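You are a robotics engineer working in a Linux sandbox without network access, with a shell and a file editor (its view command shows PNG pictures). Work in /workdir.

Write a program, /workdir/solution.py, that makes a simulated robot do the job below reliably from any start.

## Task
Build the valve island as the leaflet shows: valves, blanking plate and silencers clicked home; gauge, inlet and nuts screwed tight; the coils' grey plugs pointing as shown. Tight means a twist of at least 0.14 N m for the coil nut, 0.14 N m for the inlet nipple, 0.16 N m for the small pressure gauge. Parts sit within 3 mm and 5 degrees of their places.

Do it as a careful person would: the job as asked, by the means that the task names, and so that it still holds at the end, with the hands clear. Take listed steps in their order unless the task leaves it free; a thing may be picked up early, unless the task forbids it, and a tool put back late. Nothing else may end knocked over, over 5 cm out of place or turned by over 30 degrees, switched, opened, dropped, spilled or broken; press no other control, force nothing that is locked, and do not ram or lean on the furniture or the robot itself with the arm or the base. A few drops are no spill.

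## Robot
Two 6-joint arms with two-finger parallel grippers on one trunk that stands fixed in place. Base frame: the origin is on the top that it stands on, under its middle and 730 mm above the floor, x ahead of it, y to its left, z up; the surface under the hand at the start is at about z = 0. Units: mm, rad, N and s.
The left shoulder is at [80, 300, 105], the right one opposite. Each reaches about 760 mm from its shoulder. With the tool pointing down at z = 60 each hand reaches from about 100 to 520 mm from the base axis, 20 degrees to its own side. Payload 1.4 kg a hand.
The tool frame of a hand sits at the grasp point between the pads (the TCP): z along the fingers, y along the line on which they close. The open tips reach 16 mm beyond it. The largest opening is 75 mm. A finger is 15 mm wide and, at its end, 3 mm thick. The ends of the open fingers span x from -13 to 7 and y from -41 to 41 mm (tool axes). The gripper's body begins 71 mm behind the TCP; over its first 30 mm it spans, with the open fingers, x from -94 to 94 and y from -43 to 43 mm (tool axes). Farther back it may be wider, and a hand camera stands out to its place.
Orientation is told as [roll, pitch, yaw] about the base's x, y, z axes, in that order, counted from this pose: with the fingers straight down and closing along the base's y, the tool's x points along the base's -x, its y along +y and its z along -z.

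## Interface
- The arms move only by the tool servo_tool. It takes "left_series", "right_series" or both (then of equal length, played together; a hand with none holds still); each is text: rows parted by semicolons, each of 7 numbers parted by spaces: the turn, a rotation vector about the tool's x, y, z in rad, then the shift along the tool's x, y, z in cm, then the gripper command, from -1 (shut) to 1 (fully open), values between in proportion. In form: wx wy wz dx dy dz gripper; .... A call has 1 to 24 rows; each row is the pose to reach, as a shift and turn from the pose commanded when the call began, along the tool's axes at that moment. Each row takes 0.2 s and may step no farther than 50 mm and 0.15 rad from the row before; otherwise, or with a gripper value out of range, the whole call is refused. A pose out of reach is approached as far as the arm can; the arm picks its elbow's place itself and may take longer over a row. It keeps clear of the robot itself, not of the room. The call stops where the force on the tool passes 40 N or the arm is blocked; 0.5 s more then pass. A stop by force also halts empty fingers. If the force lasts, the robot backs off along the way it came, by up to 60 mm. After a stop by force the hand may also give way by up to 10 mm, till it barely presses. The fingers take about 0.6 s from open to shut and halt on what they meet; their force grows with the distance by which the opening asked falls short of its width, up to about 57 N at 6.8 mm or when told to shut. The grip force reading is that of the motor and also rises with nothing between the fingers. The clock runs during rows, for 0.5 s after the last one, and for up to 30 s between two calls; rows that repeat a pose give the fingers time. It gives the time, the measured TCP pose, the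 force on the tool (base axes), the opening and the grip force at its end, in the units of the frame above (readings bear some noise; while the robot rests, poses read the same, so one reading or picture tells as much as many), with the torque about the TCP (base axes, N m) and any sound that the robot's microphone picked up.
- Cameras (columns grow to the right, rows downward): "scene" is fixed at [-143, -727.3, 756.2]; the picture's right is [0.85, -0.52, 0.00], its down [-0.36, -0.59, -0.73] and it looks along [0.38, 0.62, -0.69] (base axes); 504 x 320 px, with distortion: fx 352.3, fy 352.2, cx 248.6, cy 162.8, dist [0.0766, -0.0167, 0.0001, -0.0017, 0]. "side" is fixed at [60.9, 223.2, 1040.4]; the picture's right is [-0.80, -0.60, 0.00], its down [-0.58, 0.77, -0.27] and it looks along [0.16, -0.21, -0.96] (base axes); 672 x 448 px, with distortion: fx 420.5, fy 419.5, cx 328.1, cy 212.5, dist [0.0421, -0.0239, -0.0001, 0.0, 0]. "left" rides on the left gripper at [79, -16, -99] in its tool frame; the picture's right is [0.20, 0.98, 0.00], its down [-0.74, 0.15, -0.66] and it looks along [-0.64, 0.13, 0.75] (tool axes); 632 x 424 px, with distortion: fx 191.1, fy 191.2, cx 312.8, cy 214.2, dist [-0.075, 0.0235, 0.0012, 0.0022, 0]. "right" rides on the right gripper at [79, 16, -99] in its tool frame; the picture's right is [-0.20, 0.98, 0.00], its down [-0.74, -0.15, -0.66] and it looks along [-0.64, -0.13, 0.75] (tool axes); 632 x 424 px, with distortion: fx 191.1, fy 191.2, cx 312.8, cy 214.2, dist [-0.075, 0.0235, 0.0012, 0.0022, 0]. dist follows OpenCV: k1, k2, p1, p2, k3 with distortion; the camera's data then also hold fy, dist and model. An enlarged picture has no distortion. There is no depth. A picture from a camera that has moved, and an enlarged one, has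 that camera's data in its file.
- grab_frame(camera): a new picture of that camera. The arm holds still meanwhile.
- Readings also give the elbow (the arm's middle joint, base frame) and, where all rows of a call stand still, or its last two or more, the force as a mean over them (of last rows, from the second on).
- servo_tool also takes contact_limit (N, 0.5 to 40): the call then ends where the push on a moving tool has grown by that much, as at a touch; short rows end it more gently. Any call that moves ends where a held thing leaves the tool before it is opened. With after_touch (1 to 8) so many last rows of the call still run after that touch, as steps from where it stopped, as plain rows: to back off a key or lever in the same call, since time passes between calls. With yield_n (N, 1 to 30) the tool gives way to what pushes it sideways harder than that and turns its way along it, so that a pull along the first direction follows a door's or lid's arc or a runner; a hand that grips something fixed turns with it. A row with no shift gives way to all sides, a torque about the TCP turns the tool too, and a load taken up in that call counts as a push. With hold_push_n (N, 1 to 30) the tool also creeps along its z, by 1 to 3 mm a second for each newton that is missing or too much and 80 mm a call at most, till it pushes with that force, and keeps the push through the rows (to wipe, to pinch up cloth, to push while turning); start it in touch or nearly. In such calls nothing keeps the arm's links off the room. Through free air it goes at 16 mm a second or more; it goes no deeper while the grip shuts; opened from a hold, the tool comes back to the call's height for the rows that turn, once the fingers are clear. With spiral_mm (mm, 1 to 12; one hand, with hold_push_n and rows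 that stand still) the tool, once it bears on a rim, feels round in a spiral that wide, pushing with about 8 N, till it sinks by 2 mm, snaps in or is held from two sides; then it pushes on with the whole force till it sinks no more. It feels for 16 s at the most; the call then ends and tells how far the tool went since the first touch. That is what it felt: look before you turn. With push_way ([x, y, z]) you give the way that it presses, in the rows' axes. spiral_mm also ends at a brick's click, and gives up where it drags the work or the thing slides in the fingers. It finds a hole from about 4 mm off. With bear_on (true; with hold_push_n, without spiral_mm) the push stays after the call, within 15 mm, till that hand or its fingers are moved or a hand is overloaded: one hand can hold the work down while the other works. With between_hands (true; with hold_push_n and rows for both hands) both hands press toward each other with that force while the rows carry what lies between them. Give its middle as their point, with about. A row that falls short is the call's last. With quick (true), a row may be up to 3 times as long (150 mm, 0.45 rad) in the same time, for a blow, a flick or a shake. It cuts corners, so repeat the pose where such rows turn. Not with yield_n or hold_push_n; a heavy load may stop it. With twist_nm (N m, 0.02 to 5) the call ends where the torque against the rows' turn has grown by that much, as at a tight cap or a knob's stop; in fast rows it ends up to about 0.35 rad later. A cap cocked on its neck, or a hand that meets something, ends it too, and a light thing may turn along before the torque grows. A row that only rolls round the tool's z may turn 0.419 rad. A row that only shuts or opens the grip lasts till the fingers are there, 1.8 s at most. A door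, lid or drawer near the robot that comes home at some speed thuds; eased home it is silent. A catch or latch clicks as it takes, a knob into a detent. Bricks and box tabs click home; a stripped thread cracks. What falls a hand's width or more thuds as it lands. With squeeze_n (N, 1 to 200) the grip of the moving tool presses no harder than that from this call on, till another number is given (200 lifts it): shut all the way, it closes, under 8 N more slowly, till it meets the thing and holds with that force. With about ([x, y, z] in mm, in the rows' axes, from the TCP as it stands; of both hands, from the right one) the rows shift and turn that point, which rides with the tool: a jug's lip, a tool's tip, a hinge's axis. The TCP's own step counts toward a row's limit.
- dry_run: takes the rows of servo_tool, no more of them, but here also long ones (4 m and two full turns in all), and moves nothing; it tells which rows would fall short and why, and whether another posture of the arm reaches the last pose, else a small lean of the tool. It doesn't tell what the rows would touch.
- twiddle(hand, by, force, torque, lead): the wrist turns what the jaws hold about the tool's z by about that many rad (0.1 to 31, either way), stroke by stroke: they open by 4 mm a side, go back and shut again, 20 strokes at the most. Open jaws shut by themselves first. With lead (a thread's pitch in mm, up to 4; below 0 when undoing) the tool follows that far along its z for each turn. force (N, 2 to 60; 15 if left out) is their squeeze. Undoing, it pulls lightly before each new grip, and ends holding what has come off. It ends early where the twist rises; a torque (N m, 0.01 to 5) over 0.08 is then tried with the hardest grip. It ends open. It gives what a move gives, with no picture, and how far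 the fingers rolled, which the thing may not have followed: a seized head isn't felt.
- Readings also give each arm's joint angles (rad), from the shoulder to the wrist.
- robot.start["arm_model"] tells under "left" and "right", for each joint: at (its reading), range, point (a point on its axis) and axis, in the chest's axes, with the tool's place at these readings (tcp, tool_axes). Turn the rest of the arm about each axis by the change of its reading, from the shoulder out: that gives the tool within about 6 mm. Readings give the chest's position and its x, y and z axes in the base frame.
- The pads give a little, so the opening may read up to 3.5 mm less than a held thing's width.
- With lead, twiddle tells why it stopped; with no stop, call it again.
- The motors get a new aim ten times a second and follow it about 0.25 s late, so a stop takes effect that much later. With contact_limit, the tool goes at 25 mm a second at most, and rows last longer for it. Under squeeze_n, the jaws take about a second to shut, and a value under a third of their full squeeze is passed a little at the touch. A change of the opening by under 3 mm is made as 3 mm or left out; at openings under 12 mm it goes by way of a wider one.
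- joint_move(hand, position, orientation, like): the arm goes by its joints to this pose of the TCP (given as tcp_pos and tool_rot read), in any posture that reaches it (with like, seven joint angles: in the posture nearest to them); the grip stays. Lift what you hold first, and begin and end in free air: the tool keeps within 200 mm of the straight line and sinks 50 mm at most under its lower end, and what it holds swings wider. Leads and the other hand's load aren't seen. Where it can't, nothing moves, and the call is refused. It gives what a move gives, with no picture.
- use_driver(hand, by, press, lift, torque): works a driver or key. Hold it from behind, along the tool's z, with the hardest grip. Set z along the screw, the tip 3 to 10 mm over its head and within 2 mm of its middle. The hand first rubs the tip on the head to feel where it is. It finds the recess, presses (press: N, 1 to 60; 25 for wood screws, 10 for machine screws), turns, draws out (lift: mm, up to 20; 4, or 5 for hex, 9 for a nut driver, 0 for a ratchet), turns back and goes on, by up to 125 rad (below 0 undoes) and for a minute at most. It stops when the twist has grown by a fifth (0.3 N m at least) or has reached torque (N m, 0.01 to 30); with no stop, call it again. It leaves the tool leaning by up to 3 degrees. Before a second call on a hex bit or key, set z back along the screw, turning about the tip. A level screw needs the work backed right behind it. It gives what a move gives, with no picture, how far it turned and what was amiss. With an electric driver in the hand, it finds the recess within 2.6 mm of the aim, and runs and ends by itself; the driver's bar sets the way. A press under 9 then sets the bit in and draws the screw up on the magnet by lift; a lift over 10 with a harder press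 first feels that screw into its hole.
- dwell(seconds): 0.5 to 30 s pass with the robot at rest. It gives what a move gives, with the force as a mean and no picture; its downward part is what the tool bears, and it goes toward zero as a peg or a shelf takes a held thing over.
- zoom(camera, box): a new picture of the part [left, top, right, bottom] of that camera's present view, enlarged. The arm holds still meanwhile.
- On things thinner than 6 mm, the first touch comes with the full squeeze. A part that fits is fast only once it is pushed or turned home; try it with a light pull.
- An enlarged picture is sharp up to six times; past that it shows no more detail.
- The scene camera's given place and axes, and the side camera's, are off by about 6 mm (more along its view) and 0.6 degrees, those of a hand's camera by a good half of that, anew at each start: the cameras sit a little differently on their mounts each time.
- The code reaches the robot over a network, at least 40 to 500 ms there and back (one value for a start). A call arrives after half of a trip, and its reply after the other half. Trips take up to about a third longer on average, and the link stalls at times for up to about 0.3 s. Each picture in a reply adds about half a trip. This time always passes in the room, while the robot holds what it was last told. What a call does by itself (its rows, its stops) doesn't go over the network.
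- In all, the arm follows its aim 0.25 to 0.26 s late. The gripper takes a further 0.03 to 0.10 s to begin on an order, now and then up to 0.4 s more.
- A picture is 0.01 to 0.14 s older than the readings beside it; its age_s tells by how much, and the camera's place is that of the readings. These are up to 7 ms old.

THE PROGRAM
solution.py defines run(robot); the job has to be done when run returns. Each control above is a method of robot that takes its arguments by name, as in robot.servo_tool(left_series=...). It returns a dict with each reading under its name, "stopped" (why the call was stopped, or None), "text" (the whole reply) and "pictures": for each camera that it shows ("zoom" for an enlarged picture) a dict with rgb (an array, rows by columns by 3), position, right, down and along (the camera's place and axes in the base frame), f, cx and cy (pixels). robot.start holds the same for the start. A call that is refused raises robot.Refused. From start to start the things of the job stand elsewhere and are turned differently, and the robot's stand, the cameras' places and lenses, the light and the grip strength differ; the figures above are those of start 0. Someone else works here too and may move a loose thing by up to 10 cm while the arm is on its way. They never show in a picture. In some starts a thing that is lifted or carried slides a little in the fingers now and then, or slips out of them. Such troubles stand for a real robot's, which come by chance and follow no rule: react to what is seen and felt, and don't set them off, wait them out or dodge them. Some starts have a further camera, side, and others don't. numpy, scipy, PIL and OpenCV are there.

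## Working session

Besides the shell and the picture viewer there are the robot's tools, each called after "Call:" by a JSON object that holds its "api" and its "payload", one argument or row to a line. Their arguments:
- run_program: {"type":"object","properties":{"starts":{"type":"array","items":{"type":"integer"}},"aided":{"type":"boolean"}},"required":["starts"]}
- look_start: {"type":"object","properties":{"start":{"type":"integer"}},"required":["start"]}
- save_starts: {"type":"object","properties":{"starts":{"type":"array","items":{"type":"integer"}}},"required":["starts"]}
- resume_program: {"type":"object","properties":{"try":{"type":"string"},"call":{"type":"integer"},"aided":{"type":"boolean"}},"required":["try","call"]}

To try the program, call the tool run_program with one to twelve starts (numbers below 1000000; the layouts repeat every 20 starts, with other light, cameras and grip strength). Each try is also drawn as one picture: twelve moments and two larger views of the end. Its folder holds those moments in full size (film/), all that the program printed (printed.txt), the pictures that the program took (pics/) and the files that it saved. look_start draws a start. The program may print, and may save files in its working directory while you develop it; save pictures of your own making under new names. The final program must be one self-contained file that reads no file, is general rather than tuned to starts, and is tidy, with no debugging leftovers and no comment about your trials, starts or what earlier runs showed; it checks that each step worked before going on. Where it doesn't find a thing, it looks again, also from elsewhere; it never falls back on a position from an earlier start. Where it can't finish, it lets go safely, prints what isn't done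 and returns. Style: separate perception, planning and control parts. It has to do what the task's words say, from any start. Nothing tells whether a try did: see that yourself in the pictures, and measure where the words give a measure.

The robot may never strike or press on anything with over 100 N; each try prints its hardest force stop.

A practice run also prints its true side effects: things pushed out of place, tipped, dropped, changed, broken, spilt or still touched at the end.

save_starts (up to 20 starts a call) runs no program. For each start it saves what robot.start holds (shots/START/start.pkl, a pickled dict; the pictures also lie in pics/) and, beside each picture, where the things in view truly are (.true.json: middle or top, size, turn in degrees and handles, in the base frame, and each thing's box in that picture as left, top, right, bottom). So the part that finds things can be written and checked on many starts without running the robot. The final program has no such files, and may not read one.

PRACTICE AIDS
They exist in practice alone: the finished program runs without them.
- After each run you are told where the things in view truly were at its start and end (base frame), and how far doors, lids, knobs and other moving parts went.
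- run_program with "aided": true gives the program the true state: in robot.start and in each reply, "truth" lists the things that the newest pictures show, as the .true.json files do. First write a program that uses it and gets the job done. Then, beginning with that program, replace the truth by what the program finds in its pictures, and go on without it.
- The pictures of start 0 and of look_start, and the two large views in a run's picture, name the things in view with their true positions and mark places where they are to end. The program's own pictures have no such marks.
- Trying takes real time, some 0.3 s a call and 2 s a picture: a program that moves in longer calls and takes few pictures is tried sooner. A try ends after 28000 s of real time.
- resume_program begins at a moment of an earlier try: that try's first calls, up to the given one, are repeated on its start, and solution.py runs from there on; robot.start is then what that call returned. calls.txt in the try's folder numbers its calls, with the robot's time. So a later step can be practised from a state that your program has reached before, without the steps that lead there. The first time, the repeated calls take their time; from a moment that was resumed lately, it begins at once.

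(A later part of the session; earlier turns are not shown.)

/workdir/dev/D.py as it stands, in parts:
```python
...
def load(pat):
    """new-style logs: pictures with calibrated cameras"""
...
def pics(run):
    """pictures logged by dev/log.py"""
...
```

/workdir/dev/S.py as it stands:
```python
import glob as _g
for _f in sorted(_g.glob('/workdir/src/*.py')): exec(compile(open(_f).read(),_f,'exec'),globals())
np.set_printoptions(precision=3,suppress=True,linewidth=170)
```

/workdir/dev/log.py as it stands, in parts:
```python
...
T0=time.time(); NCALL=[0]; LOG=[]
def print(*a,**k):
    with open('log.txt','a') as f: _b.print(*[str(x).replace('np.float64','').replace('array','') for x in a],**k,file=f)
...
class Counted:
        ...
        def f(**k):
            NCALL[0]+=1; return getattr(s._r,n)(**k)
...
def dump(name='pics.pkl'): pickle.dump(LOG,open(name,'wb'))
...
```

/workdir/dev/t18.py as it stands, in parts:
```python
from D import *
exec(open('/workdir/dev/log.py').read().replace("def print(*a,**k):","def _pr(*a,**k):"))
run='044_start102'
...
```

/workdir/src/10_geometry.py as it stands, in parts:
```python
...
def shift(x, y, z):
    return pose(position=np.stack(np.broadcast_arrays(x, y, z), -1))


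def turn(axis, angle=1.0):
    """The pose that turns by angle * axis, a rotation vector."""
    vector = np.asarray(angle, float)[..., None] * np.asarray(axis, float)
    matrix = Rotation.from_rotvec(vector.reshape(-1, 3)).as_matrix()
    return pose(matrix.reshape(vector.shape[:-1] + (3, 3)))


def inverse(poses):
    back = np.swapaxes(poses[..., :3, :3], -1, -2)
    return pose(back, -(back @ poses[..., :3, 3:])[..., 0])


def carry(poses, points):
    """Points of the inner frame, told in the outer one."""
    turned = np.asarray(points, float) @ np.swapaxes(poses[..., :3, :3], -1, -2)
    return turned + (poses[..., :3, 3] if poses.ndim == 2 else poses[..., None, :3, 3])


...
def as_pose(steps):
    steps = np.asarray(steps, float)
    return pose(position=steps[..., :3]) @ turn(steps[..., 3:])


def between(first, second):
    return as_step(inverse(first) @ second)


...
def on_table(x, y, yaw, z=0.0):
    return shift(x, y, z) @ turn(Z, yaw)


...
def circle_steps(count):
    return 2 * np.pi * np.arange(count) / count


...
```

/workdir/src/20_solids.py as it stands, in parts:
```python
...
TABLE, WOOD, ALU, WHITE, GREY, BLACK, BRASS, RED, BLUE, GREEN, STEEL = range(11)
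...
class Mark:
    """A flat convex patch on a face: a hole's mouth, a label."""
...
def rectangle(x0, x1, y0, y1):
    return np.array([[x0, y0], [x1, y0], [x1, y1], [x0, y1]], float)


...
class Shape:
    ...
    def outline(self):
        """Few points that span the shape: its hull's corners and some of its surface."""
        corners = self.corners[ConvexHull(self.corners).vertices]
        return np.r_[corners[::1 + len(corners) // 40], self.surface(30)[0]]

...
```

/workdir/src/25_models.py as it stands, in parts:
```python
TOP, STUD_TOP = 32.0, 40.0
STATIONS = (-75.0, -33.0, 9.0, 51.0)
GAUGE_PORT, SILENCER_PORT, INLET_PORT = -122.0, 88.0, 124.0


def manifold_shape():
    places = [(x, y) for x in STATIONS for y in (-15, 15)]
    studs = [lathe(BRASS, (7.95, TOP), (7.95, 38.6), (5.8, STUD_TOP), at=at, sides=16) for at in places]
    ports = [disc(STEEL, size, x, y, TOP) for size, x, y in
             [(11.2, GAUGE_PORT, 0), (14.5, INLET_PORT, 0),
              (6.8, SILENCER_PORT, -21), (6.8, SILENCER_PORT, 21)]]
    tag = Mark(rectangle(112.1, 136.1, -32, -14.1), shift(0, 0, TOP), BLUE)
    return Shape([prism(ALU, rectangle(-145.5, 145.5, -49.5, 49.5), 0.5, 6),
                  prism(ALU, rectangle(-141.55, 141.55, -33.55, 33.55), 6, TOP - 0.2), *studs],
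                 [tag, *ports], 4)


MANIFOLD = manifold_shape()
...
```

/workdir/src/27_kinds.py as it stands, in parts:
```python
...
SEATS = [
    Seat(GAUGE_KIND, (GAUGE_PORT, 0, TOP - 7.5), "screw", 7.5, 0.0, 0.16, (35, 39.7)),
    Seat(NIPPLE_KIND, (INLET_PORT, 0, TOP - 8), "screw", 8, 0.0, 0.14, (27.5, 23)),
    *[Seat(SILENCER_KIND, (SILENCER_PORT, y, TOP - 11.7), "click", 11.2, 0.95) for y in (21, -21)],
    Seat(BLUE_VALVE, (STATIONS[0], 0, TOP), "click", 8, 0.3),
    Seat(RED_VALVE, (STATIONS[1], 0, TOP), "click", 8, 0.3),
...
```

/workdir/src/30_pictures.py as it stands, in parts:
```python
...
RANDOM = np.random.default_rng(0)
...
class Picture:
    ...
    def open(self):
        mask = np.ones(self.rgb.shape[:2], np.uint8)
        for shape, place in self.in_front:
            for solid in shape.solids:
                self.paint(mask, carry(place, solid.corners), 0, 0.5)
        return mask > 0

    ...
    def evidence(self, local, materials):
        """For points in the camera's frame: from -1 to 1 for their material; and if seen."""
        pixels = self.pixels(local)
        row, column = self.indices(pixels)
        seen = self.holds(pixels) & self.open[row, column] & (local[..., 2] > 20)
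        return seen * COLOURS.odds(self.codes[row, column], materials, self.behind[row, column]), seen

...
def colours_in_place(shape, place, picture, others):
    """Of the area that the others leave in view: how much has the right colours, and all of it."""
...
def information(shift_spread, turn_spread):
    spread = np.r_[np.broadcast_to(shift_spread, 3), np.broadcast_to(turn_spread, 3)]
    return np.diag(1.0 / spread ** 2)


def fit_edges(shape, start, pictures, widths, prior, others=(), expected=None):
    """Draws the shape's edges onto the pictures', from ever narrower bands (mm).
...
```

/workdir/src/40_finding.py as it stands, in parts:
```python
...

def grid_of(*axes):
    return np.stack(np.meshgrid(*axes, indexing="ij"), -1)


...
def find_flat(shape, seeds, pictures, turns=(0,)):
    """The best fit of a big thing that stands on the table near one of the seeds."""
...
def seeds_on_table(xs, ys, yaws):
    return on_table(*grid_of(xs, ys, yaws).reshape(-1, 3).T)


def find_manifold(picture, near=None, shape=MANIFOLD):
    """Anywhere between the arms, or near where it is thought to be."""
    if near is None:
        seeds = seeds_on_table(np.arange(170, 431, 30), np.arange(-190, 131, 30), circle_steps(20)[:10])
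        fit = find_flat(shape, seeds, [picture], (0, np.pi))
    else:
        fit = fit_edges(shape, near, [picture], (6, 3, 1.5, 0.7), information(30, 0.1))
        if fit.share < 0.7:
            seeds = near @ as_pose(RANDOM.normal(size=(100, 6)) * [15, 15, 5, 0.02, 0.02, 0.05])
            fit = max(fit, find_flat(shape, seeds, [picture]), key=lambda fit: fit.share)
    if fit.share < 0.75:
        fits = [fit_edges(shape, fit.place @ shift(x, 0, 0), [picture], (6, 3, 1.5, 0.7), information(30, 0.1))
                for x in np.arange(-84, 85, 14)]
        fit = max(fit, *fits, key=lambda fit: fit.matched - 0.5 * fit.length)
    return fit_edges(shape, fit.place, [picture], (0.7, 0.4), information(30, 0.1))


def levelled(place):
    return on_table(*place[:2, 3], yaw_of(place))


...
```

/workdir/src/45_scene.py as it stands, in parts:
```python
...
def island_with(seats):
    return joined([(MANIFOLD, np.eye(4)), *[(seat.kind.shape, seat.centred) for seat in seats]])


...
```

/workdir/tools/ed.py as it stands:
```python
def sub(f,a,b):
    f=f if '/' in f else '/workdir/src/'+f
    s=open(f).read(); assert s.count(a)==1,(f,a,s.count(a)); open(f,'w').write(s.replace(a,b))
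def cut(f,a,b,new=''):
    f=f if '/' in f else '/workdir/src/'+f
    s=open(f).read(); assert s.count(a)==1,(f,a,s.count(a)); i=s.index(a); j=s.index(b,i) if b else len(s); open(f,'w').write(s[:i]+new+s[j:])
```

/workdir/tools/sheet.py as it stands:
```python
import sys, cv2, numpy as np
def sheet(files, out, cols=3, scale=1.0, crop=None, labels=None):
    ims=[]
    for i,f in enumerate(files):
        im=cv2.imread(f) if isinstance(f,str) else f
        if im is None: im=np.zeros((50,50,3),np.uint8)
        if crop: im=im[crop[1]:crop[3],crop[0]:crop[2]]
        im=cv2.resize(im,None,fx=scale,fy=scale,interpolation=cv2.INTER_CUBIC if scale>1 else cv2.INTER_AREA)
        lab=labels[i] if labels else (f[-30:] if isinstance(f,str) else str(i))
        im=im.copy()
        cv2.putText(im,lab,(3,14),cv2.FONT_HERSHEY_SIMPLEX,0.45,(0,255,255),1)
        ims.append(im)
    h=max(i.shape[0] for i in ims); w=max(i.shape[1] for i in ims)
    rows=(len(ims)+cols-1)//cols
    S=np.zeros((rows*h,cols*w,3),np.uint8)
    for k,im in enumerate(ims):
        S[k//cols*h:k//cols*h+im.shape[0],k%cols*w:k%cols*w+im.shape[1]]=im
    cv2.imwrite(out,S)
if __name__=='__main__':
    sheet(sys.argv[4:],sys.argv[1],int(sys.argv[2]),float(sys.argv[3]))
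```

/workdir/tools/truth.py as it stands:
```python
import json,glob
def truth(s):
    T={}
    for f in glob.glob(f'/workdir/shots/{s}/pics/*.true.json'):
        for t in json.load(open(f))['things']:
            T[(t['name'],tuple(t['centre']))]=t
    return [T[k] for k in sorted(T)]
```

```bash
cd /workdir; for s in 1110 1113 1101 1105 1107 1118; do echo == $s; grep -h -E "TEST DROP|^   now|^   true|blind|STUCK|Not done|END|built|Error" runs/049_start$s/log.txt | sed 's/\.//g; s/  */ /g' | awk '{ if ($0!=p) printf "%s%s", (/DROP|STUCK|END/?"\n":""), $0; p=$0 }' | cut -c1-420; echo; done
```

```text
== 1110

 GO FAILED TEST DROP at [-98 57 61] left [-086 009 19 078 023 -09 ] [-062 015 214 115 074 -118] by hover
silencer: TEST DROP at [-98 57 61] now [(([-435, 218, 16]), 90), (([-81, 123, 7]), 90)] true [([-427, 224, 17]), ([-87, 130, 8])]
 GO FAILED TEST DROP at [-63 -3 82] left [-093 057 125 123 -005 -029] [-093 057 125 123 -005 -029] by hover
blue valve: TEST DROP at [-63 -3 82] now [(([-43, -4, 50]), 65)] true [([-28, -3, 57]), ([ 261, -325, 22]), ([ 133, -263, 43])]
 GO FAILED TEST DROP at [-76 13 127] right [ 1 021 156 134 -001 -179] [ 1 021 156 134 -001 -179] by hover
coil nut: TEST DROP at [-76 13 127] now [(([-137, 156, 10]), 90), (([-86, 156, 6]), 0), (([-67, 58, 11]), 90)] true [([-138, 156, 10]), ([-86, 157, 6]), ([-67, 58, 11])]
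 GO FAILED TEST DROP at [-33 13 132] right [ 114 024 152 135 -001 -167] [ 114 024 152 135 -001 -167] by hover
coil nut: TEST DROP at [-33 13 132] now [(([-69, 62, 10]), 90), (([-32, 16, 108]), 34)] true [([-31, 17, 101]), ([-76, 15, 96]), ([-69, 62, 11])] now [(([-69, 62, 10]), 90)] true [([-34, 16, 96]), ([-76, 16, 96]), ([-69, 63, 11])] now [(([-68, 62, 10]), 90)] true [([-34, 16, 96]), ([-76, 16, 96]), ([-69, 63, 11])] now [(([-69, 63, 10]), 90)] true [([-34, 16, 96]), ([-76, 16, 96]), ([-69, 63, 11])]The valve island is 
END 1484 t 2381 cpu 206 mb 611

== 1113
 now [(([-75, 418, 20]), 180)] true [([-75, 420, 27])] now [(([ -42, -144, 21]), 90)] true [([-72, 5, 66]), ([ -27, -133, 22]), ([ -15, -214, 43])]
 GO FAILED TEST DROP at [ -0 -41 74] left [-12 042 15 12 -026 18 ] [-12 045 149 119 -027 18 ] by hover
red valve: TEST DROP at [ -0 -41 74] now [(([-14, -78, 18]), 74)] true [([-72, 5, 66]), ([-11, -89, 22]), ([ -15, -214, 43])] now [(([ 2, 463, 17]), 0)] true [([ 0, 466, 17])]
 GO FAILED TEST DROP at [ 29 -28 85] left [-12 051 133 124 001 022] [-12 051 133 124 001 022] by hover
green valve: TEST DROP at [ 29 -28 85] now [(([ 18, -76, 21]), 90)] true [([-72, 6, 66]), ([-31, 6, 66]), ([ 23, -86, 13])]
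 GO FAILED TEST DROP at [-75 16 137] left [-09 058 102 127 019 049] [-09 058 102 127 019 049] by hover
coil: TEST DROP at [-75 16 137] now [(([-110, -301, 23]), 0), (([-136, -190, 23]), 0), (([-77, 19, 78]), 85)] true [([-74, 24, 76]), ([-133, -182, 23]), ([-104, -298, 23])] now [(([-134, -188, 23]), 0), (([-77, 19, 78]), 85), (([-158, -275, 22]), 180)] true [([-74, 24, 76]), ([-133, -182, 23]), ([-156, -275, 23])] now [(([-77, 19, 78]), 85), (([-158, -275, 22]), 180), (([ -37, -132, 23]), 0)] true [([-74, 24, 76]), (
STUCK the coil doesn't go home now [(([-156, -273, 22]), 180), (([-75, 21, 104]), 0)] true [([-72, 26, 76]), ([-73, 26, 104]), ([-154, -273, 23])] now [(([ -41, -174, 21]), 90)] true [([-73, 27, 76]), ([-29, 27, 76]), ([ -38, -171, 21])] now [(([ -71, -214, 21]), 90)] true [([-73, 27, 76]), ([-29, 27, 76]), ([ -68, -208, 21])]
 GO FAILED TEST DROP at [-135 217 30] right [ 057 018 184 104 002 -181] [ 085 026 15 141 002 -189] by hover
coil nut: TEST DROP at [-135 217 30] now [(([118, 327, 15]), 0), (([ 56, 304, 15]), 0), (([-167, 218, 6]), 0)] true [([118, 330, 15]), ([ 55, 308, 15]), ([-166, 221, 6])]
 GO FAILED TEST DROP at [-35 14 131] right [ 094 016 163 139 002 -18 ] [ 094 016 163 139 002 -18 ] by hover
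coil nut: TEST DROP at [-35 14 131] blind 25 now [(([-166, 223, 6]), 0)] true [([-52, -1, 43]), ([-74, 19, 96]), ([-165, 225, 6])] blind 20 now [] true [([-52, -2, 43]), ([-74, 18, 96]), ([-32, 19, 96])] blind 22 now [] true [([-52, -2, 43]), ([-74, 18, 96]), ([-32, 19, 96])] blind 21 now [] true [([-52, -2, 43]), ([-74, 18, 96]), ([-32, 19, 96])] blind 25 now [] true [([-52, -2, 43]), ([-74, 18, 96]), ([-32, 19, 96]
STUCK the coil nut can't be fittedNot done: parts don't stay in their seats Still to be fitted: coil nut
END 4934 t 4357 cpu 398 mb 658

== 1101

STUCK the gauge doesn't go home
STUCK the inlet nipple can't be fitted
 GO FAILED TEST DROP at [-112 -73 79] left [-071 049 115 123 -009 -031] [-093 066 087 147 -032 -11 ] by hover
coil: TEST DROP at [-112 -73 79] now [(([-271, -356, 12]), 90), (([-111, -85, 14]), 84)] true [([-79, 16, 76]), ([-109, -88, 14]), ([-276, -356, 12])]
 GO FAILED TEST DROP at [ 33 305 48] right [ 028 017 193 09 -0 -118] [ 083 051 115 143 -0 -173] by hover
coil nut: TEST DROP at [ 33 305 48] now [(([ 71, 322, 15]), 180), (([-109, 454, 15]), 0), (([ 33, 305, 15]), 0)] true [([ 69, 318, 15]), ([ 31, 301, 15]), ([-109, 452, 15])]
 GO FAILED TEST DROP at [-37 105 72] right [ 08 019 16 115 -0 -142] [ 09 037 135 137 -0 -166] by hover
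coil nut: TEST DROP at [-37 105 72] now [(([-108, 456, 15]), 0), (([-201, 93, 10]), 90)] true [([-77, 11, 96]), ([-202, 90, 11]), ([-107, 455, 15])] now [(([-203, 94, 10]), 90)] true [([-77, 11, 96]), ([-202, 90, 11]), ([-35, 11, 96])]Not done: parts don't stay in their seats Still to be fitted: inlet nipple
END 4584 t 6684 cpu 510 mb 522

== 1105
 now [(([-51, 89, 11]), 180)] true [([-51, 90, 18])]
 GO FAILED TEST DROP at [-123 -4 81] right [ 087 045 143 121 0 -152] [ 087 045 143 121 0 -152] by hover
gauge: TEST DROP at [-123 -4 81] now [(([-136, 10, 53]), 37)] true [([-131, 8, 45])] now [(([-314, 301, 16]), 90), (([-248, 253, 16]), 90)] true [([-246, 242, 17]), ([-305, 303, 17])]
 GO FAILED TEST DROP at [10 -5 92] right [ 122 036 157 116 0 -143] [ 122 036 157 116 0 -143] by hover
blanking plate: TEST DROP at [10 -5 92] now [(([21, -9, 43]), 21)] true [([ 22, -11, 44])]
 GO FAILED TEST DROP at [-71 16 139] left [-093 049 114 13 -008 -051] [-093 049 114 13 -008 -051] by hover
coil: TEST DROP at [-71 16 139] now [(([ 56, -252, 23]), 0), (([ -51, -239, 23]), 0), (([-73, 19, 79]), 90)] true [([ -48, -241, 23]), ([-74, 21, 76]), ([ 50, -256, 23])]
STUCK the coil doesn't go home
 GO FAILED TEST DROP at [-30 16 136] left [-095 046 117 141 -002 -055] [-095 046 117 141 -002 -055] by hover
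coil: TEST DROP at [-30 16 136] now [(([-75, 18, 103]), 0), (([ 281, -385, 20]), 147)] true [([-74, 59, 15]), ([-74, 21, 76]), ([-75, 21, 104])] now [(([-77, 66, 12]), 90)] true [([-78, 63, 15]), ([-77, 24, 76]), ([-35, 24, 76])] now [(([-77, 66, 13]), 90)] true [([-78, 63, 15]), ([-77, 24, 76]), ([-35, 24, 76])] now [(([-78, 66, 14]), 90)] true [([-78, 63, 15]), ([-77, 24, 76]), ([-35, 24, 76])]
 GO FAILED TEST DROP at [-34 16 133] right [ 11 025 151 134 0 -181] [ 11 025 151 134 0 -181] by hover
coil nut: TEST DROP at [-34 16 133] now [(([-25, 245, 15]), 0), (([-35, 14, 105]), 0)] true [([-76, 14, 96]), ([-25, 243, 15]), ([-34, 14, 100])] now [(([ -1, 119, 6]), 0)] true [([-76, 14, 96]), ([ -1, 118, 6]), ([-34, 14, 96])]The valve island is built
END 1847 t 2779 cpu 286 mb 527

== 1107

 GO FAILED TEST DROP at [-69 -2 79] left [-102 029 169 124 -002 -052] [-102 029 169 124 -002 -052] by hover
blue valve: TEST DROP at [-69 -2 79] now [(([-45, -5, 49]), 71)] true [([-30, -6, 55]), ([-219, 388, 22]), ([-105, 313, 43])]
 GO FAILED TEST DROP at [-52 -57 102] right [ 105 -014 191 084 007 025] [ 084 016 16 098 -009 -017] by hover
coil: TEST DROP at [-52 -57 102] now [(([ 8, -184, 14]), 0)] true [([-76, 22, 76]), ([-33, 22, 76]), ([ 6, -185, 14])]
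 GO FAILED TEST DROP at [ 146 -121 50] right [ 058 016 189 098 -002 -032] [ 131 033 141 139 -002 -18 ] by hover
coil nut: TEST DROP at [ 146 -121 50] now [(([123, -96, 6]), 0), (([ 142, -128, 15]), 180), (([170, -75, 6]), 0)] true [([ 143, -128, 15]), ([124, -96, 6]), ([170, -74, 6])]
 GO FAILED TEST DROP at [-32 15 130] right [ 12 033 141 139 -002 -165] [ 12 033 141 139 -002 -165] by hover
coil nut: TEST DROP at [-32 15 130] now [(([169, -76, 6]), 0), (([-33, 13, 105]), 180)] true [([-75, 13, 96]), ([-33, 12, 100]), ([169, -75, 6])]
STUCK the coil nut can't be fitted
 GO FAILED TEST DROP at [ 51 15 130] right [ 097 031 143 139 -002 -189] [ 097 031 143 139 -002 -189] by hover
coil nut: TEST DROP at [ 51 15 130] now [(([-31, 14, 105]), 180), (([ 53, 13, 105]), 0)] true [([-74, 13, 96]), ([-33, 13, 100]), ([ 52, 13, 100])]Not done: parts don't stay in their seats Still to be fitted: coil nut
END 2144 t 4882 cpu 302 mb 454

== 1118

 GO FAILED TEST DROP at [ 62 -30 96] left [-039 -011 238 096 075 -128] [-039 -005 238 1 075 -128] by hover
silencer: TEST DROP at [ 62 -30 96] now [(([-682, 300, 11]), 81)] true [([86, 21, 45]), ([ 33, -10, 40])] blind 19 now [(([-315, 270, 19]), 84)] true [([86, 21, 45]), ([ 33, -10, 40])] now [(([-260, 335, 4]), 82)] true [([89, 20, 45]), ([ 36, -12, 40])] now [(([-260, 335, 4]), 82)] true [([89, 20, 45]), ([ 36, -12, 40])] now [(([-260, 335, 4]), 82)] true [([89, 20, 45]), ([ 36, -12, 40])] now [(([-260, 335, 4]), 82)]
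STUCK the silencer can't be fitted
 GO FAILED TEST DROP at [-189 43 48] right [ 081 016 168 107 -0 -111] [ 103 03 163 119 -0 -149] by hover
blue valve: TEST DROP at [-189 43 48] now [(([-185, 36, 17]), 0)] true [([-185, 36, 34]), ([ 115, -282, 22]), ([ -64, -107, 17])]
 GO FAILED TEST DROP at [47 1 90] left [-109 009 189 108 -009 -042] [-109 009 189 108 -009 -042] by hover
green valve: TEST DROP at [47 1 90] now [(([62, -2, 54]), 44)] true [([-76, 0, 66]), ([-34, 0, 66]), ([74, -0, 67])] now [(([-317, -515, 31]), 84)] true [([-76, 0, 66]), ([-34, 0, 66]), ([74, -0, 67])] now [(([61, -1, 49]), 138)] true [([-76, 0, 66]), ([-34, 0, 66]), ([74, -0, 67])] now [(([64, 0, 53]), 34)] true [([-76, 0, 66]), ([-34, 0, 66]), ([74, -0, 67])]
 GO FAILED TEST DROP at [ -48 -330 54] left [-016 04 155 102 022 029] [-087 026 15 137 01 -177] by hover
coil: TEST DROP at [ -48 -330 54] now [(([ 36, -392, 15]), 75), (([ -59, -303, 21]), 90)] true [([ -58, -306, 21]), ([ 37, -391, 15]), ([-73, 22, 76])]
 GO FAILED TEST DROP at [ 52 18 136] left [-115 013 16 133 -009 -048] [-115 013 16 133 -009 -048] by hover
coil: TEST DROP at [ 52 18 136] now [(([-54, 189, 13]), 180)] true [([-52, 188, 14]), ([-32, 21, 76]), ([-74, 21, 76])] now [(([-53, 186, 13]), 180)] true [([-52, 188, 14]), ([-32, 21, 76]), ([-74, 21, 76])]
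 GO FAILED TEST DROP at [-75 13 133] right [ 103 021 156 135 -0 -176] [ 103 021 156 135 -0 -176] by hover
coil nut: TEST DROP at [-75 13 133] now [(([-219, 247, 15]), 0), (([-297, 188, 15]), 0), (([-41, -60, 11]), 90)] true [([-220, 244, 15]), ([-41, -61, 11]), ([-297, 187, 15])] now [(([-221, 246, 15]), 0), (([-41, -60, 11]), 90), (([-307, 245, 15]), 0)] true [([-220, 244, 15]), ([-41, -61, 11]), ([-306, 243, 15])]
 GO FAILED TEST DROP at [-33 13 133] right [ 116 022 155 135 -0 -163] [ 116 022 155 135 -0 -163] by hover
coil nut: TEST DROP at [-33 13 133] now [(([-39, -63, 10]), 90), (([ 7, -14, 58]), 90)] true [([ 7, -14, 59]), ([-40, -62, 11]), ([-75, 13, 96])] now [(([-41, -61, 10]), 90), (([ 6, -13, 58]), 90)] true [([ 7, -14, 59]), ([-40, -62, 11]), ([-75, 13, 96])] now [(([-40, -61, 10]), 90), (([ 7, -13, 58]), 90)] true [([ 7, -14, 59]), ([-40, -62, 11]), ([-75, 13, 96])] now [(([-40, -59, 11]), 90), (([ 7, -12, 58]), 90)] tr
 GO FAILED TEST DROP at [ 46 15 131] left [-102 003 177 137 -003 -166] [-102 003 177 137 -003 -166] by hover
coil nut: TEST DROP at [ 46 15 131] now [(([ 41, 16, 100]), 141)] true [([ 41, 15, 101]), ([-35, 14, 96]), ([-76, 14, 96])]Not done: parts don't stay in their seats Still to be fitted: silencer
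END 2072 t 2914 cpu 478 mb 755
```

```bash
cd /workdir; head -40 runs/049_start1101/log.txt | cut -c1-330; head -8 runs/049_start1101/states.txt
```

```text
   found 14 err [-1.36 -3.9  -0.48] [2.55 2.42 0.45]
slid r [367. -79.] -4 -> [245. -50.] 14 got [261. -44.] 12
slid r [261. -44.] 12 -> [245. -50.] 12 got [177. -63.] 12
slid r [177. -63.] 12 -> [245. -50.] 12 got [323. -30.] 11
[181 t343] gauge r SEAT c2 w40 [0. 0.] [ 477. -387.   33.]
gauge: the gauge doesn't enter
    refit 0.96 0.79 d2.0 gap38.7 (-0.9 -1.4 16.3) (-1.7 -1.1 8.3) (-0.9 -0.7 8.3) <202 the right tool went since the first touch: [-0.1, 0.8, 0.0]> <<202 the right tool went since the first touch: [-0.1, 0.8, 0.0]>> FEEL (0.6 -0.1 8.4) (0.9 0.1 8.3) <210 the right tool went since the first touch: [-0.2, 0.9, 0.0]> <<210 the righ
[266 t484] gauge r SEAT c2 w40 [0. 0.] [ 478. -387.   33.]
gauge: the gauge doesn't enter
    refit 0.96 0.80 d2.5 gap38.7 (-2.2 -0.0 18.8) (-0.9 -1.3 8.7) (0.5 0.6 8.7) <287 the right tool went since the first touch: [-0.1, 0.5, 0.0]> <<287 the right tool went since the first touch: [-0.1, 0.5, 0.0]>> FEEL (1.1 0.6 8.7) (-0.6 0.3 8.9) <295 the right tool went since the first touch: [-0.1, 0.5, 0.0]> <<295 the right 
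[351 t645] gauge r SEAT c2 w40 [0. 0.] [ 477. -385.   33.]
gauge: the gauge doesn't enter
    refit 0.97 0.79 d2.9 gap38.6 ISLAND 0.51 (-1.4 -0.8 16.3) ISLAND 0.50 (-0.3 -0.5 8.8) ISLAND 0.51 (0.6 -0.4 8.7) <372 the right tool went since the first touch: [-0.1, 0.4, 0.0]> <<372 the right tool went since the first touch: [-0.1, 0.4, 0.0]>> FEEL ISLAND 0.50 (0.8 -0.3 8.8) ISLAND 0.52 (-0.2 0.6 8.8) <380 the right tool 
[436 t863] gauge r SEAT c3 w40 [0. 0.] [ 475. -384.   33.]
gauge: the gauge doesn't enter
    refit 0.98 0.89 d3.9 gap38.7 (-1.0 -0.8 17.0) (-0.4 -0.7 8.8) (-0.9 0.2 8.8) <458 the right tool went since the first touch: [-0.1, 0.6, 0.0]> <<458 the right tool went since the first touch: [-0.1, 0.6, 0.0]>> FEEL (0.1 0.4 8.9) (1.1 -0.7 8.8) <466 the right tool went since the first touch: [0.2, 0.6, 0.0]> <<466 the right 
[522 t1076] gauge r SEAT c4 w40 [0. 0.] [ 472. -382.   33.]
    refit 0.97 0.79 d3.0 gap38.7 ISLAND 0.53 (12.1 0.2 19.8) (11.6 -1.0 8.8) (6.4 -0.5 8.8) (2.9 -1.1 8.2) (-0.6 0.1 0.9) 1.4:7 2.6:-1 ISLAND 0.58 2.6:1 ISLAND 0.59 2.6:0 2.6:-3 ISLAND 0.60 2.6:1 2.6:-1 ISLAND 0.60 2.6:2 | 3 3 3 0 1 1 -1 3 3 1 -1 0 4 1 2 1 -1 -1 -1 1 1 0 0 0 2 2 0 2 3 0 1 4 2 0 2 1 -1 3 2 6 5 5 -1 1 0 -2 -2 4 4 
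STUCK the gauge doesn't go home
[1239 t1908] inlet nipple r stage [ 335. -518.   19.] c19 w42 [45. 15.] [ 408. -528.   19.]
    refit 0.84 0.93 d2.6 gap40.8
[1258 t1927] inlet nipple r stage [ 400. -220.   -0.] c13 w11 [52. 38.] [ 320. -510.   19.]
    refit 0.88 0.88 d2.2 gap10.6
[1278 t1942] inlet nipple r SEAT c6 w11 [0. 0.] [ 400. -220.   17.]
inlet nipple: the inlet nipple doesn't enter
    refit 0.85 0.88 d2.3 gap10.6 ISLAND 0.50 (2.2 1.4 19.8) ISLAND 0.54 (-1.8 -1.7 8.1) ISLAND 0.55 (0.7 -0.5 8.1) <1298 the right tool went since the first touch: [0.5, 0.4, -0.1]> <<1298 the right tool went since the first touch: [0.5, 0.4, -0.1]>> FEEL ISLAND 0.53 (3.3 -0.6 8.1) ISLAND 0.53 (0.1 -0.6 8.2) <1306 the right tool
[1361 t2082] inlet nipple r SEAT c6 w11 [0. 0.] [ 401. -222.   17.]
inlet nipple: the inlet nipple doesn't enter
    refit 0.88 0.88 d0.9 gap10.6 ISLAND 0.53 (0.7 -1.2 21.4) (-0.9 -2.4 8.7) ISLAND 0.59 (-0.5 -0.5 8.8) <1381 the right tool went since the first touch: [0.3, 0.6, 0.0]> <<1381 the right tool went since the first touch: [0.3, 0.6, 0.0]>> FEEL ISLAND 0.60 (0.6 1.2 8.8) ISLAND 0.58 (-0.0 -1.0 8.7) <1389 the right tool went since 
[1444 t2206] inlet nipple r SEAT c8 w11 [0. 0.] [ 400. -222.   17.]
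inlet nipple: the inlet nipple doesn't enter
    refit 0.84 0.84 d2.7 gap10.6 ISLAND 0.57 (0.3 0.1 19.5) ISLAND 0.57 (-1.6 -1.8 8.1) ISLAND 0.58 (0.2 0.1 8.3) <1464 the right tool went since the first touch: [0.3, 0.5, 0.1]> <<1464 the right tool went since the first touch: [0.3, 0.5, 0.1]>> FEEL ISLAND 0.58 (3.5 0.8 8.3) ISLAND 0.58 (-0.8 -0.6 8.2) <1472 the right tool we
[1527 t2350] inlet nipple r SEAT c8 w11 [0. 0.] [ 399. -220.   17.]
inlet nipple: the inlet nipple doesn't enter
    refit 0.84 0.85 d1.1 gap10.6 (-0.2 -0.9 21.0) (-1.0 -1.9 8.1) (-0.1 0.1 8.3) <1547 the right tool went since the first touch: [0.3, 0.4, 0.0]> <<1547 the right tool went since the first touch: [0.3, 0.4, 0.0]>> FEEL (1.6 2.1 8.4) (-0.4 -0.8 8.4) <1555 the right tool went since the first touch: [0.3, 0.4, 0.0]> <<1555 the rig
[1610 t2505] inlet nipple r SEAT c9 w11 [0. 0.] [ 399. -220.   17.]
inlet nipple: the inlet nipple doesn't enter
    refit 0.86 0.87 d1.1 gap10.6 ISLAND 0.60 (2.7 -0.8 19.4) (-0.0 -1.2 8.2) (-0.4 -0.4 8.4) <1630 the right tool went since the first touch: [0.2, 0.4, 0.0]> <<1630 the right tool went since the first touch: [0.2, 0.4, 0.0]>> FEEL (0.3 1.0 8.3) (-0.7 0.4 8.4) <1638 the right tool went since the first touch: [0.3, 0.6, 0.0]> <<1
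[1693 t2648] inlet nipple r SEAT c9 w11 [0. 0.] [ 399. -220.   17.]
inlet nipple: the inlet nipple doesn't enter
state a call 135
state b181 call 181
state m266 call 266
state m351 call 351
state m436 call 436
state m522 call 522
state x1239 call 1239
state m1258 call 1258
```

```bash
cd /workdir && cat src/35_calibration.py && cat > dev/t19.py <<'E'
from D import *
L=pics('049_start1101')
print([(l['n'],l['by'],l['hand'][0]) for l in L[:32]])
S=[l for l in L[:32] if l['by']=='lookout'][::3]+[l for l in L[:32] if l['by']=='photograph'][:20:2]
sheet([np.ascontiguousarray(l['P'].rgb[...,::-1]) for l in S],'/tmp/a.png',4,.55,labels=[str(l['n']) for l in S])
E
cd dev && python t19.py
```

```text
# ======================================================================================
# Perception: calibration of the arms and their cameras
# ======================================================================================

def find_mount(pictures, given_mount):
    """Where the camera sits on the hand, from pictures of the fingers: (picture, gap), ..."""
    prior, tool = information(4.0, 0.006), inverse(given_mount)
    views = [(finger_outline(gap), Picture(picture.data, np.eye(4), picture.gains))
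             for picture, gap in pictures]
    starts = [tool @ shift(x, y, z) for x, z in ((0, 0), (3, 3), (-3, -3), (4, -4), (-4, 4))
              for y in (-4, 0, 4)]
    fit = max((fit_edges(views[0][0], start, [views[0][1]], (3, 1.5, 0.7, 0.3), prior, expected=tool)
               for start in starts), key=lambda fit: fit.share)
    for shape, picture in views[1:]:
        fit = fit_edges(shape, fit.place, [picture], (1, 0.5, 0.3), fit.information)
    return inverse(fit.place) if fit.share > 0.35 else given_mount


@dataclass
class Sighting:
    arm: object
    joints: np.ndarray
    thing: object
    seen: np.ndarray                  # the thing's pose in the camera's frame
    weight: np.ndarray                # turns an error of that pose into standard deviations


class Calibration:
    """Finds the arms' errors that let all sightings of things on the table agree.

    For each arm: the joints' zeros, the camera's mount, and the tool's offset at the start."""

    PLAY = np.array([3, 1.5, 1.5, 2, 3, 3]) * 1e-3
    SPREAD = np.r_[0.015, 0.012, 0.02, 0.05, 0.03, 0.03, 0.5, 0.5, 1.5, [0.003] * 3, 3, 1.5, 3]

    def __init__(self, arms):
        self.arms, self.sightings = arms, []
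        self.mounts = np.array([arm.mount for arm in arms])
        self.values = np.zeros((len(arms), len(self.SPREAD)))

    def add(self, picture, thing, fit):
        arm = picture.arm
        seen = inverse(picture.camera) @ fit.place
        wobble = between(arm.tool_at(picture.joints) @ arm.mount @ seen,
                         arm.tool_at(picture.joints + np.diag(self.PLAY)) @ arm.mount @ seen)
        spread = (4 * np.linalg.inv(fit.information) + wobble.T @ wobble
                  + np.linalg.inv(information(0.3, 0.001)))
        weight = np.linalg.inv(np.linalg.cholesky(spread))
        self.sightings.append(Sighting(arm, picture.joints, thing, seen, weight))

    def unpack(self, values):
        own, places = values[:self.values.size].reshape(self.values.shape), values[self.values.size:]
        feet = np.array([arm.base + offset - arm.start_rates @ zeros
                         for arm, zeros, offset in zip(self.arms, own[:, :6], own[:, 12:])])
        return own[:, :6], self.mounts @ as_pose(own[:, 6:12]), feet, on_table(*places.reshape(-1, 3).T)

    def solve(self):
        """Updates the arms and the things; returns how well each sighting fits, from 0 to 1."""
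        things = list(dict.fromkeys(sighting.thing for sighting in self.sightings))
        arm_of = np.array([self.arms.index(sighting.arm) for sighting in self.sightings])
        thing_of = np.array([things.index(sighting.thing) for sighting in self.sightings])
        joints, seen, weights = (np.array([getattr(sighting, name) for sighting in self.sightings])
                                 for name in ("joints", "seen", "weight"))
        firmness = np.r_[np.tile(self.SPREAD ** -2, len(self.arms)), np.full(3 * len(things), 1e-12)]

        def errors(values):
            zeros, mounts, feet, places = self.unpack(values)
            found = forward(feet[arm_of], joints + zeros[arm_of]) @ mounts[arm_of] @ seen
            return (weights @ between(found, places[thing_of])[..., None])[..., 0]

        values = np.concatenate([*self.values,
                                 *[[*thing.place[:2, 3], yaw_of(thing.place)] for thing in things]])
        for scale in (1e3, 100, 30, 15, 15, 15):
            now = errors(values)
            trust = 1 / (1 + (now ** 2).sum(1) / scale)
            rates = np.array([(errors(values + 1e-5 * change) - now).ravel() / 1e-5
                              for change in np.eye(len(values))])
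            trusted = rates * np.repeat(trust, 6)
            values = values - np.linalg.solve(trusted @ rates.T + np.diag(firmness),
                                              trusted @ now.ravel() + firmness * values)
        self.values = values[:self.values.size].reshape(self.values.shape)
        *own, places = self.unpack(values)
        for arm, zeros, mount, foot in zip(self.arms, *own):
            arm.errors, arm.mount, arm.foot = zeros, mount, foot
        for thing, place in zip(things, places):
            thing.place = place
        return trust
[(5, 'first_look', 'l'), (7, 'first_look', 'l'), (9, 'lookout', 'l'), (11, 'lookout', 'l'), (13, 'lookout', 'l'), (17, 'first_look', 'r'), (19, 'first_look', 'r'), (21, 'lookout', 'r'), (23, 'lookout', 'r'), (25, 'lookout', 'r'), (28, 'photograph', 'l'), (30, 'photograph', 'l'), (32, 'photograph', 'l'), (34, 'photograph', 'l'), (36, 'photograph', 'l'), (38, 'photograph', 'l'), (40, 'photograph', 'l'), (42, 'photograph', 'l'), (44, 'photograph', 'l'), (46, 'photograph', 'l'), (49, 'photograph', 'r'), (51, 'photograph', 'r'), (53, 'photograph', 'r'), (55, 'photograph', 'r'), (57, 'photograph', 'r'), (59, 'photograph', 'r'), (61, 'photograph', 'r'), (64, 'photograph', 'r'), (66, 'photograph', 'r'), (68, 'photograph', 'r'), (71, 'photograph', 'l'), (73, 'photograph', 'l')]
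```

View /tmp/a.png

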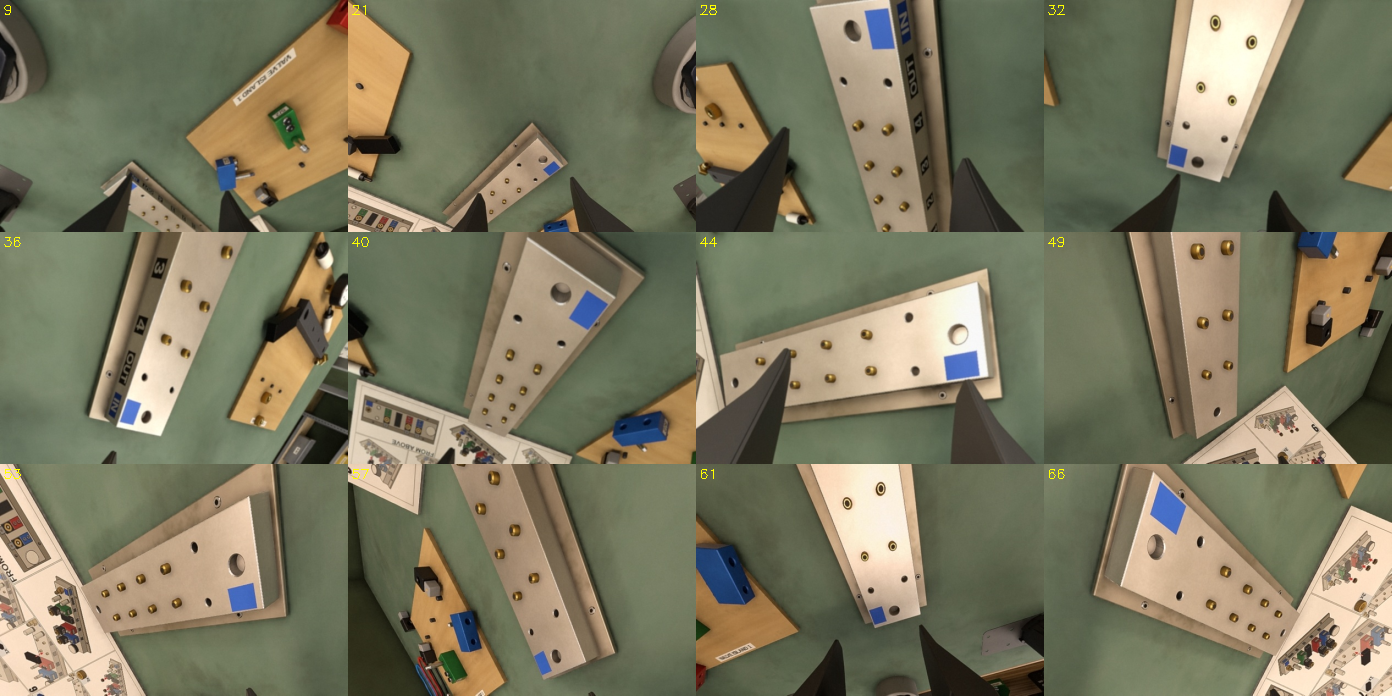

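```bash
cd /workdir && PYTHONPATH=tools python - <<'E'
from ed import *
sub('25_models.py','''GAUGE_PORT, SILENCER_PORT, INLET_PORT = -122.0, 88.0, 124.0
''','''GAUGE_PORT, SILENCER_PORT, INLET_PORT = -122.0, 88.0, 124.0
TAG = Mark(rectangle(112.1, 136.1, -32, -14.1), shift(0, 0, TOP), BLUE)
''')
sub('25_models.py','''    tag = Mark(rectangle(112.1, 136.1, -32, -14.1), shift(0, 0, TOP), BLUE)
''','')
sub('25_models.py','[tag, *ports]','[TAG, *ports]')
cut('40_finding.py','def find_manifold(','def levelled(','''def tag_support(place, picture):
    """From -1 to 1: how clearly the blue tag shows where the manifold at this pose has it."""
    middle = TAG.outline.mean(0)
    points = np.pad(middle + np.concatenate([scale * (TAG.outline - middle) for scale in (0.25, 0.6)]), ((0, 0), (0, 1)))
    return picture.evidence(carry(inverse(picture.camera) @ place @ TAG.place, points), BLUE)[0].mean()


def turned_round(first, second):
    return first[:3, 0] @ second[:3, 0] < 0


def find_manifold(picture, near=None, shape=MANIFOLD, anywhere=False):
    """Near where it is thought to be, or anywhere between the arms; only its tag can turn it end for end."""
    def fitted(start, widths=(6, 3, 1.5, 0.7)):
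        return fit_edges(shape, start, [picture], widths, information(30, 0.1))

    def worth(fit):
        tag = tag_support(fit.place, picture)
        doubted = near is not None and turned_round(fit.place, near) and tag < 0.5
        return -np.inf if doubted else fit.matched - 0.5 * fit.length + TAG_WORTH * tag

    if near is None or anywhere:
        seeds = seeds_on_table(np.arange(170, 431, 30), np.arange(-190, 131, 30), circle_steps(20)[:10])
        fit = find_flat(shape, seeds, [picture], (0, np.pi))
    else:
        fit = fitted(near)
        if fit.share < 0.7:
            seeds = near @ as_pose(RANDOM.normal(size=(100, 6)) * [15, 15, 5, 0.02, 0.02, 0.05])
            fit = max(fit, find_flat(shape, seeds, [picture]), key=lambda fit: fit.share)
    if fit.share < 0.75 or tag_support(fit.place, picture) < 0.5:
        starts = [fit.place @ shift(x, 0, 0) @ turn(Z, yaw) for x in np.arange(-84, 85, 12) for yaw in (0, np.pi)]
        fit = max(fit, *map(fitted, starts), key=worth)
    return fitted(fit.place, (0.7, 0.4))


''')
sub('40_finding.py','''def grid_of(*axes):''','''TAG_WORTH = 100.0          # mm of matched edges that the sight of the manifold's blue tag is worth


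def grid_of(*axes):''')
E
cat > dev/t20.py <<'E'
from D import *
exec(open('/workdir/dev/log.py').read().replace("def print(*a,**k):","def _pr(*a,**k):"))
for run in sys.argv[1:]:
    L=pics(run); s=int(run.split('start')[1])%20
    T=[t for t in truth(s) if 'manifold' in t['name']][0]; true=on_table(*T['centre'][:2],np.radians(T['yaw']))
    def verdict(f,P):
        e=between(true,f.place); 
        return '%s%.2f/%.1f'%('F' if turned_round(f.place,true) else 'x' if abs(e[0])>30 else '',f.share,tag_support(f.place,P))
    t=time.time()
    out=[verdict(find_manifold(l['P']),l['P']) for l in [l for l in L[:32] if l['by']=='lookout'][:6:3]]+['|']
    C=[l for l in L[:32] if l['by']=='photograph'][2:20:4]
    out+=[verdict(find_manifold(l['P'],true),l['P']) for l in C]+['|']
    out+=[verdict(find_manifold(l['P'],true@shift(-24,0,0)@turn(Z,np.pi)),l['P']) for l in C]
    print(run[4:],*out,'%.0fs'%(time.time()-t),flush=True)
E
cat dev/both.sh; cd dev; (python t20.py 049_start1101 049_start1110 049_start1113 049_start1105 044_start100 044_start102 044_start103 > /tmp/o1 & python t20.py 049_start1107 049_start1118 044_start104 043_start94 043_start96 043_start99 043_start106 > /tmp/o2; wait); cat /tmp/o1 /tmp/o2
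```

```text
export OMP_NUM_THREADS=1 OPENBLAS_NUM_THREADS=1
(python $1 $2 > /tmp/o1 2>&1 & python $1 $3 > /tmp/o2 2>&1; wait); cat /tmp/o1 /tmp/o2 | sed 's/array//g; s/np.float..//g'
start1101 0.63/0.1 0.79/1.0 | 0.89/1.0 0.80/1.0 0.72/0.0 0.72/1.0 0.82/1.0 | 0.89/1.0 0.80/1.0 F0.56/-0.1 0.72/1.0 0.82/1.0 8s
start1110 0.84/1.0 0.75/1.0 | 0.85/0.0 0.68/0.0 0.73/1.0 0.77/0.0 0.73/0.0 | F0.69/-0.9 F0.59/-1.0 0.73/1.0 F0.62/-0.9 F0.70/-0.4 11s
start1113 0.75/1.0 0.84/1.0 | 0.69/1.0 0.76/1.0 0.74/0.0 0.81/1.0 0.90/1.0 | 0.69/1.0 0.76/1.0 F0.58/-1.0 0.81/1.0 0.90/1.0 7s
start1105 0.75/1.0 0.82/1.0 | 0.72/0.0 0.85/0.0 0.72/1.0 0.83/0.0 0.67/1.0 | F0.61/-1.0 F0.70/-0.9 0.72/1.0 F0.66/-0.9 0.68/1.0 7s
start100 0.67/0.0 0.81/1.0 | 0.76/1.0 0.80/1.0 0.70/1.0 0.78/0.0 0.88/0.0 | 0.76/1.0 0.80/1.0 0.70/1.0 F0.63/0.0 F0.72/-1.0 6s
start102 0.74/0.0 0.76/1.0 | 0.76/1.0 0.88/1.0 0.70/0.0 0.69/1.0 0.88/0.0 | 0.76/1.0 0.88/1.0 F0.66/-1.0 0.69/1.0 F0.80/0.0 7s
start103 0.83/1.0 0.81/1.0 | 0.82/0.0 0.89/1.0 0.80/1.0 0.77/0.5 0.87/1.0 | F0.76/0.0 0.89/1.0 0.80/1.0 0.77/0.5 0.87/1.0 6s
start1107 0.85/1.0 0.84/1.0 | 0.89/1.0 0.84/1.0 0.72/1.0 0.79/1.0 0.76/1.0 | 0.89/1.0 0.84/1.0 0.72/1.0 0.79/1.0 0.76/1.0 6s
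start1118 0.71/1.0 0.82/1.0 | 0.85/0.0 0.72/0.0 0.76/1.0 0.79/1.0 0.82/1.0 | F0.67/0.0 F0.61/-1.0 0.76/1.0 0.79/1.0 0.82/1.0 7s
start104 0.91/1.0 0.76/1.0 | 0.82/1.0 0.64/0.0 0.72/0.0 0.71/0.0 0.78/0.0 | 0.82/1.0 F0.64/-0.8 F0.63/0.0 F0.72/-0.1 F0.65/-0.8 8s
start94 0.75/1.0 0.76/0.9 | 0.70/0.0 0.76/1.0 0.68/1.0 0.72/1.0 0.71/0.0 | F0.69/-0.8 0.76/1.0 0.68/1.0 0.72/1.0 F0.61/-1.0 6s
start96 0.81/1.0 0.82/1.0 | 0.89/0.0 0.84/1.0 0.72/1.0 0.74/1.0 0.83/0.5 | F0.76/-0.9 0.84/1.0 0.72/1.0 0.74/1.0 0.83/0.5 6s
start99 0.85/0.1 0.83/1.0 | 0.69/1.0 0.73/0.0 0.83/1.0 0.83/0.0 0.71/0.0 | 0.69/1.0 F0.71/0.0 0.83/1.0 F0.65/-0.9 F0.59/-0.8 7s
start106 0.71/1.0 0.83/1.0 | 0.84/0.0 0.86/0.0 0.79/1.0 0.79/1.0 0.82/1.0 | F0.70/0.0 F0.71/-0.9 0.79/1.0 0.79/1.0 0.82/1.0 7s
```

```bash
cd /workdir && cat > dev/t21.py <<'E'
from D import *
R=[]
for run in sys.argv[1:]:
    L={l['n']:l for l in pics(run)}; A=pickle.load(open(f'/workdir/runs/{run}/aud.pkl','rb'))
    groups={}
    for n,place,fitted in A: groups.setdefault(tuple(fitted),[]).append((n,place))
    for fitted,views in groups.items():
        isl=island_with(tuple(SEATS[i] for i in fitted)); ev={}
        empty=[i for i in range(14) if i not in fitted and (i<8 or {8:4,9:5,10:7,11:8,12:9,13:10}[i] in fitted)]
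        shares=[]
        for n,place in views[:3]:
            P=L[n]['P']; f=find_manifold(P,place,isl); shares.append(f.share)
            if f.share<.5: continue
            things={i:(SEATS[i].kind.shape,f.place@SEATS[i].centred) for i in range(14)}
            for i in [*fitted,*empty]:
                others=[(MANIFOLD,f.place)]+[things[j] for j in fitted if j!=i]
                c=colours_in_place(*things[i],P,others)
                e=fit_edges(*things[i],[P],(1,.6),information(.7,.01),others)
                ev[i]=ev.get(i,0)+np.r_[c,e.matched,e.length]
            L[n].pop('P')
        for i,v in ev.items(): R.append((run,len(fitted),i,i in fitted,*v,min(shares)))
pickle.dump(R,open('/tmp/aud_%s.pkl'%sys.argv[1],'wb'))
E
cd dev; bash both.sh t21.py "049_start1110 049_start1113 049_start1105" "049_start1107 049_start1118"; python - <<'E'
import pickle,glob,numpy as np
R=sum([pickle.load(open(f,'rb')) for f in glob.glob('/tmp/aud_*.pkl')],[])
names='gauge nipple sil sil blue red plate green coil coil coil nut nut nut'.split()
np.set_printoptions(precision=2,suppress=True,linewidth=200)
print('min island share',np.percentile([r[-1] for r in R],[0,5,50]))
for nm in dict.fromkeys(names):
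    for pres in (True,False):
        V=np.array([r[4:8] for r in R if names[r[2]]==nm and r[3]==pres])
        ok=V[:,1]>150; c=V[ok,0]/V[ok,1]; e=V[ok,2]/V[ok,3]
        print(nm,pres,len(V),ok.sum(),'area',np.percentile(V[:,1],[5,50]).round(),'col',np.percentile(c,[0,5,50,95,100]),'edge',np.percentile(e,[0,5,50,95,100]),'sum',np.percentile(c+2*e,[0,5,50,95,100]))
E
```

```text
min island share [0.63 0.66 0.72]
gauge True 65 65 area [ 828. 2761.] col [0.64 0.75 0.82 0.89 0.9 ] edge [0.75 0.77 0.84 0.94 0.97] sum [2.22 2.35 2.51 2.7  2.82]Traceback (most recent call last):
  File "<stdin>", line 9, in <module>
IndexError: too many indices for array: array is 1-dimensional, but 2 were indexed
```

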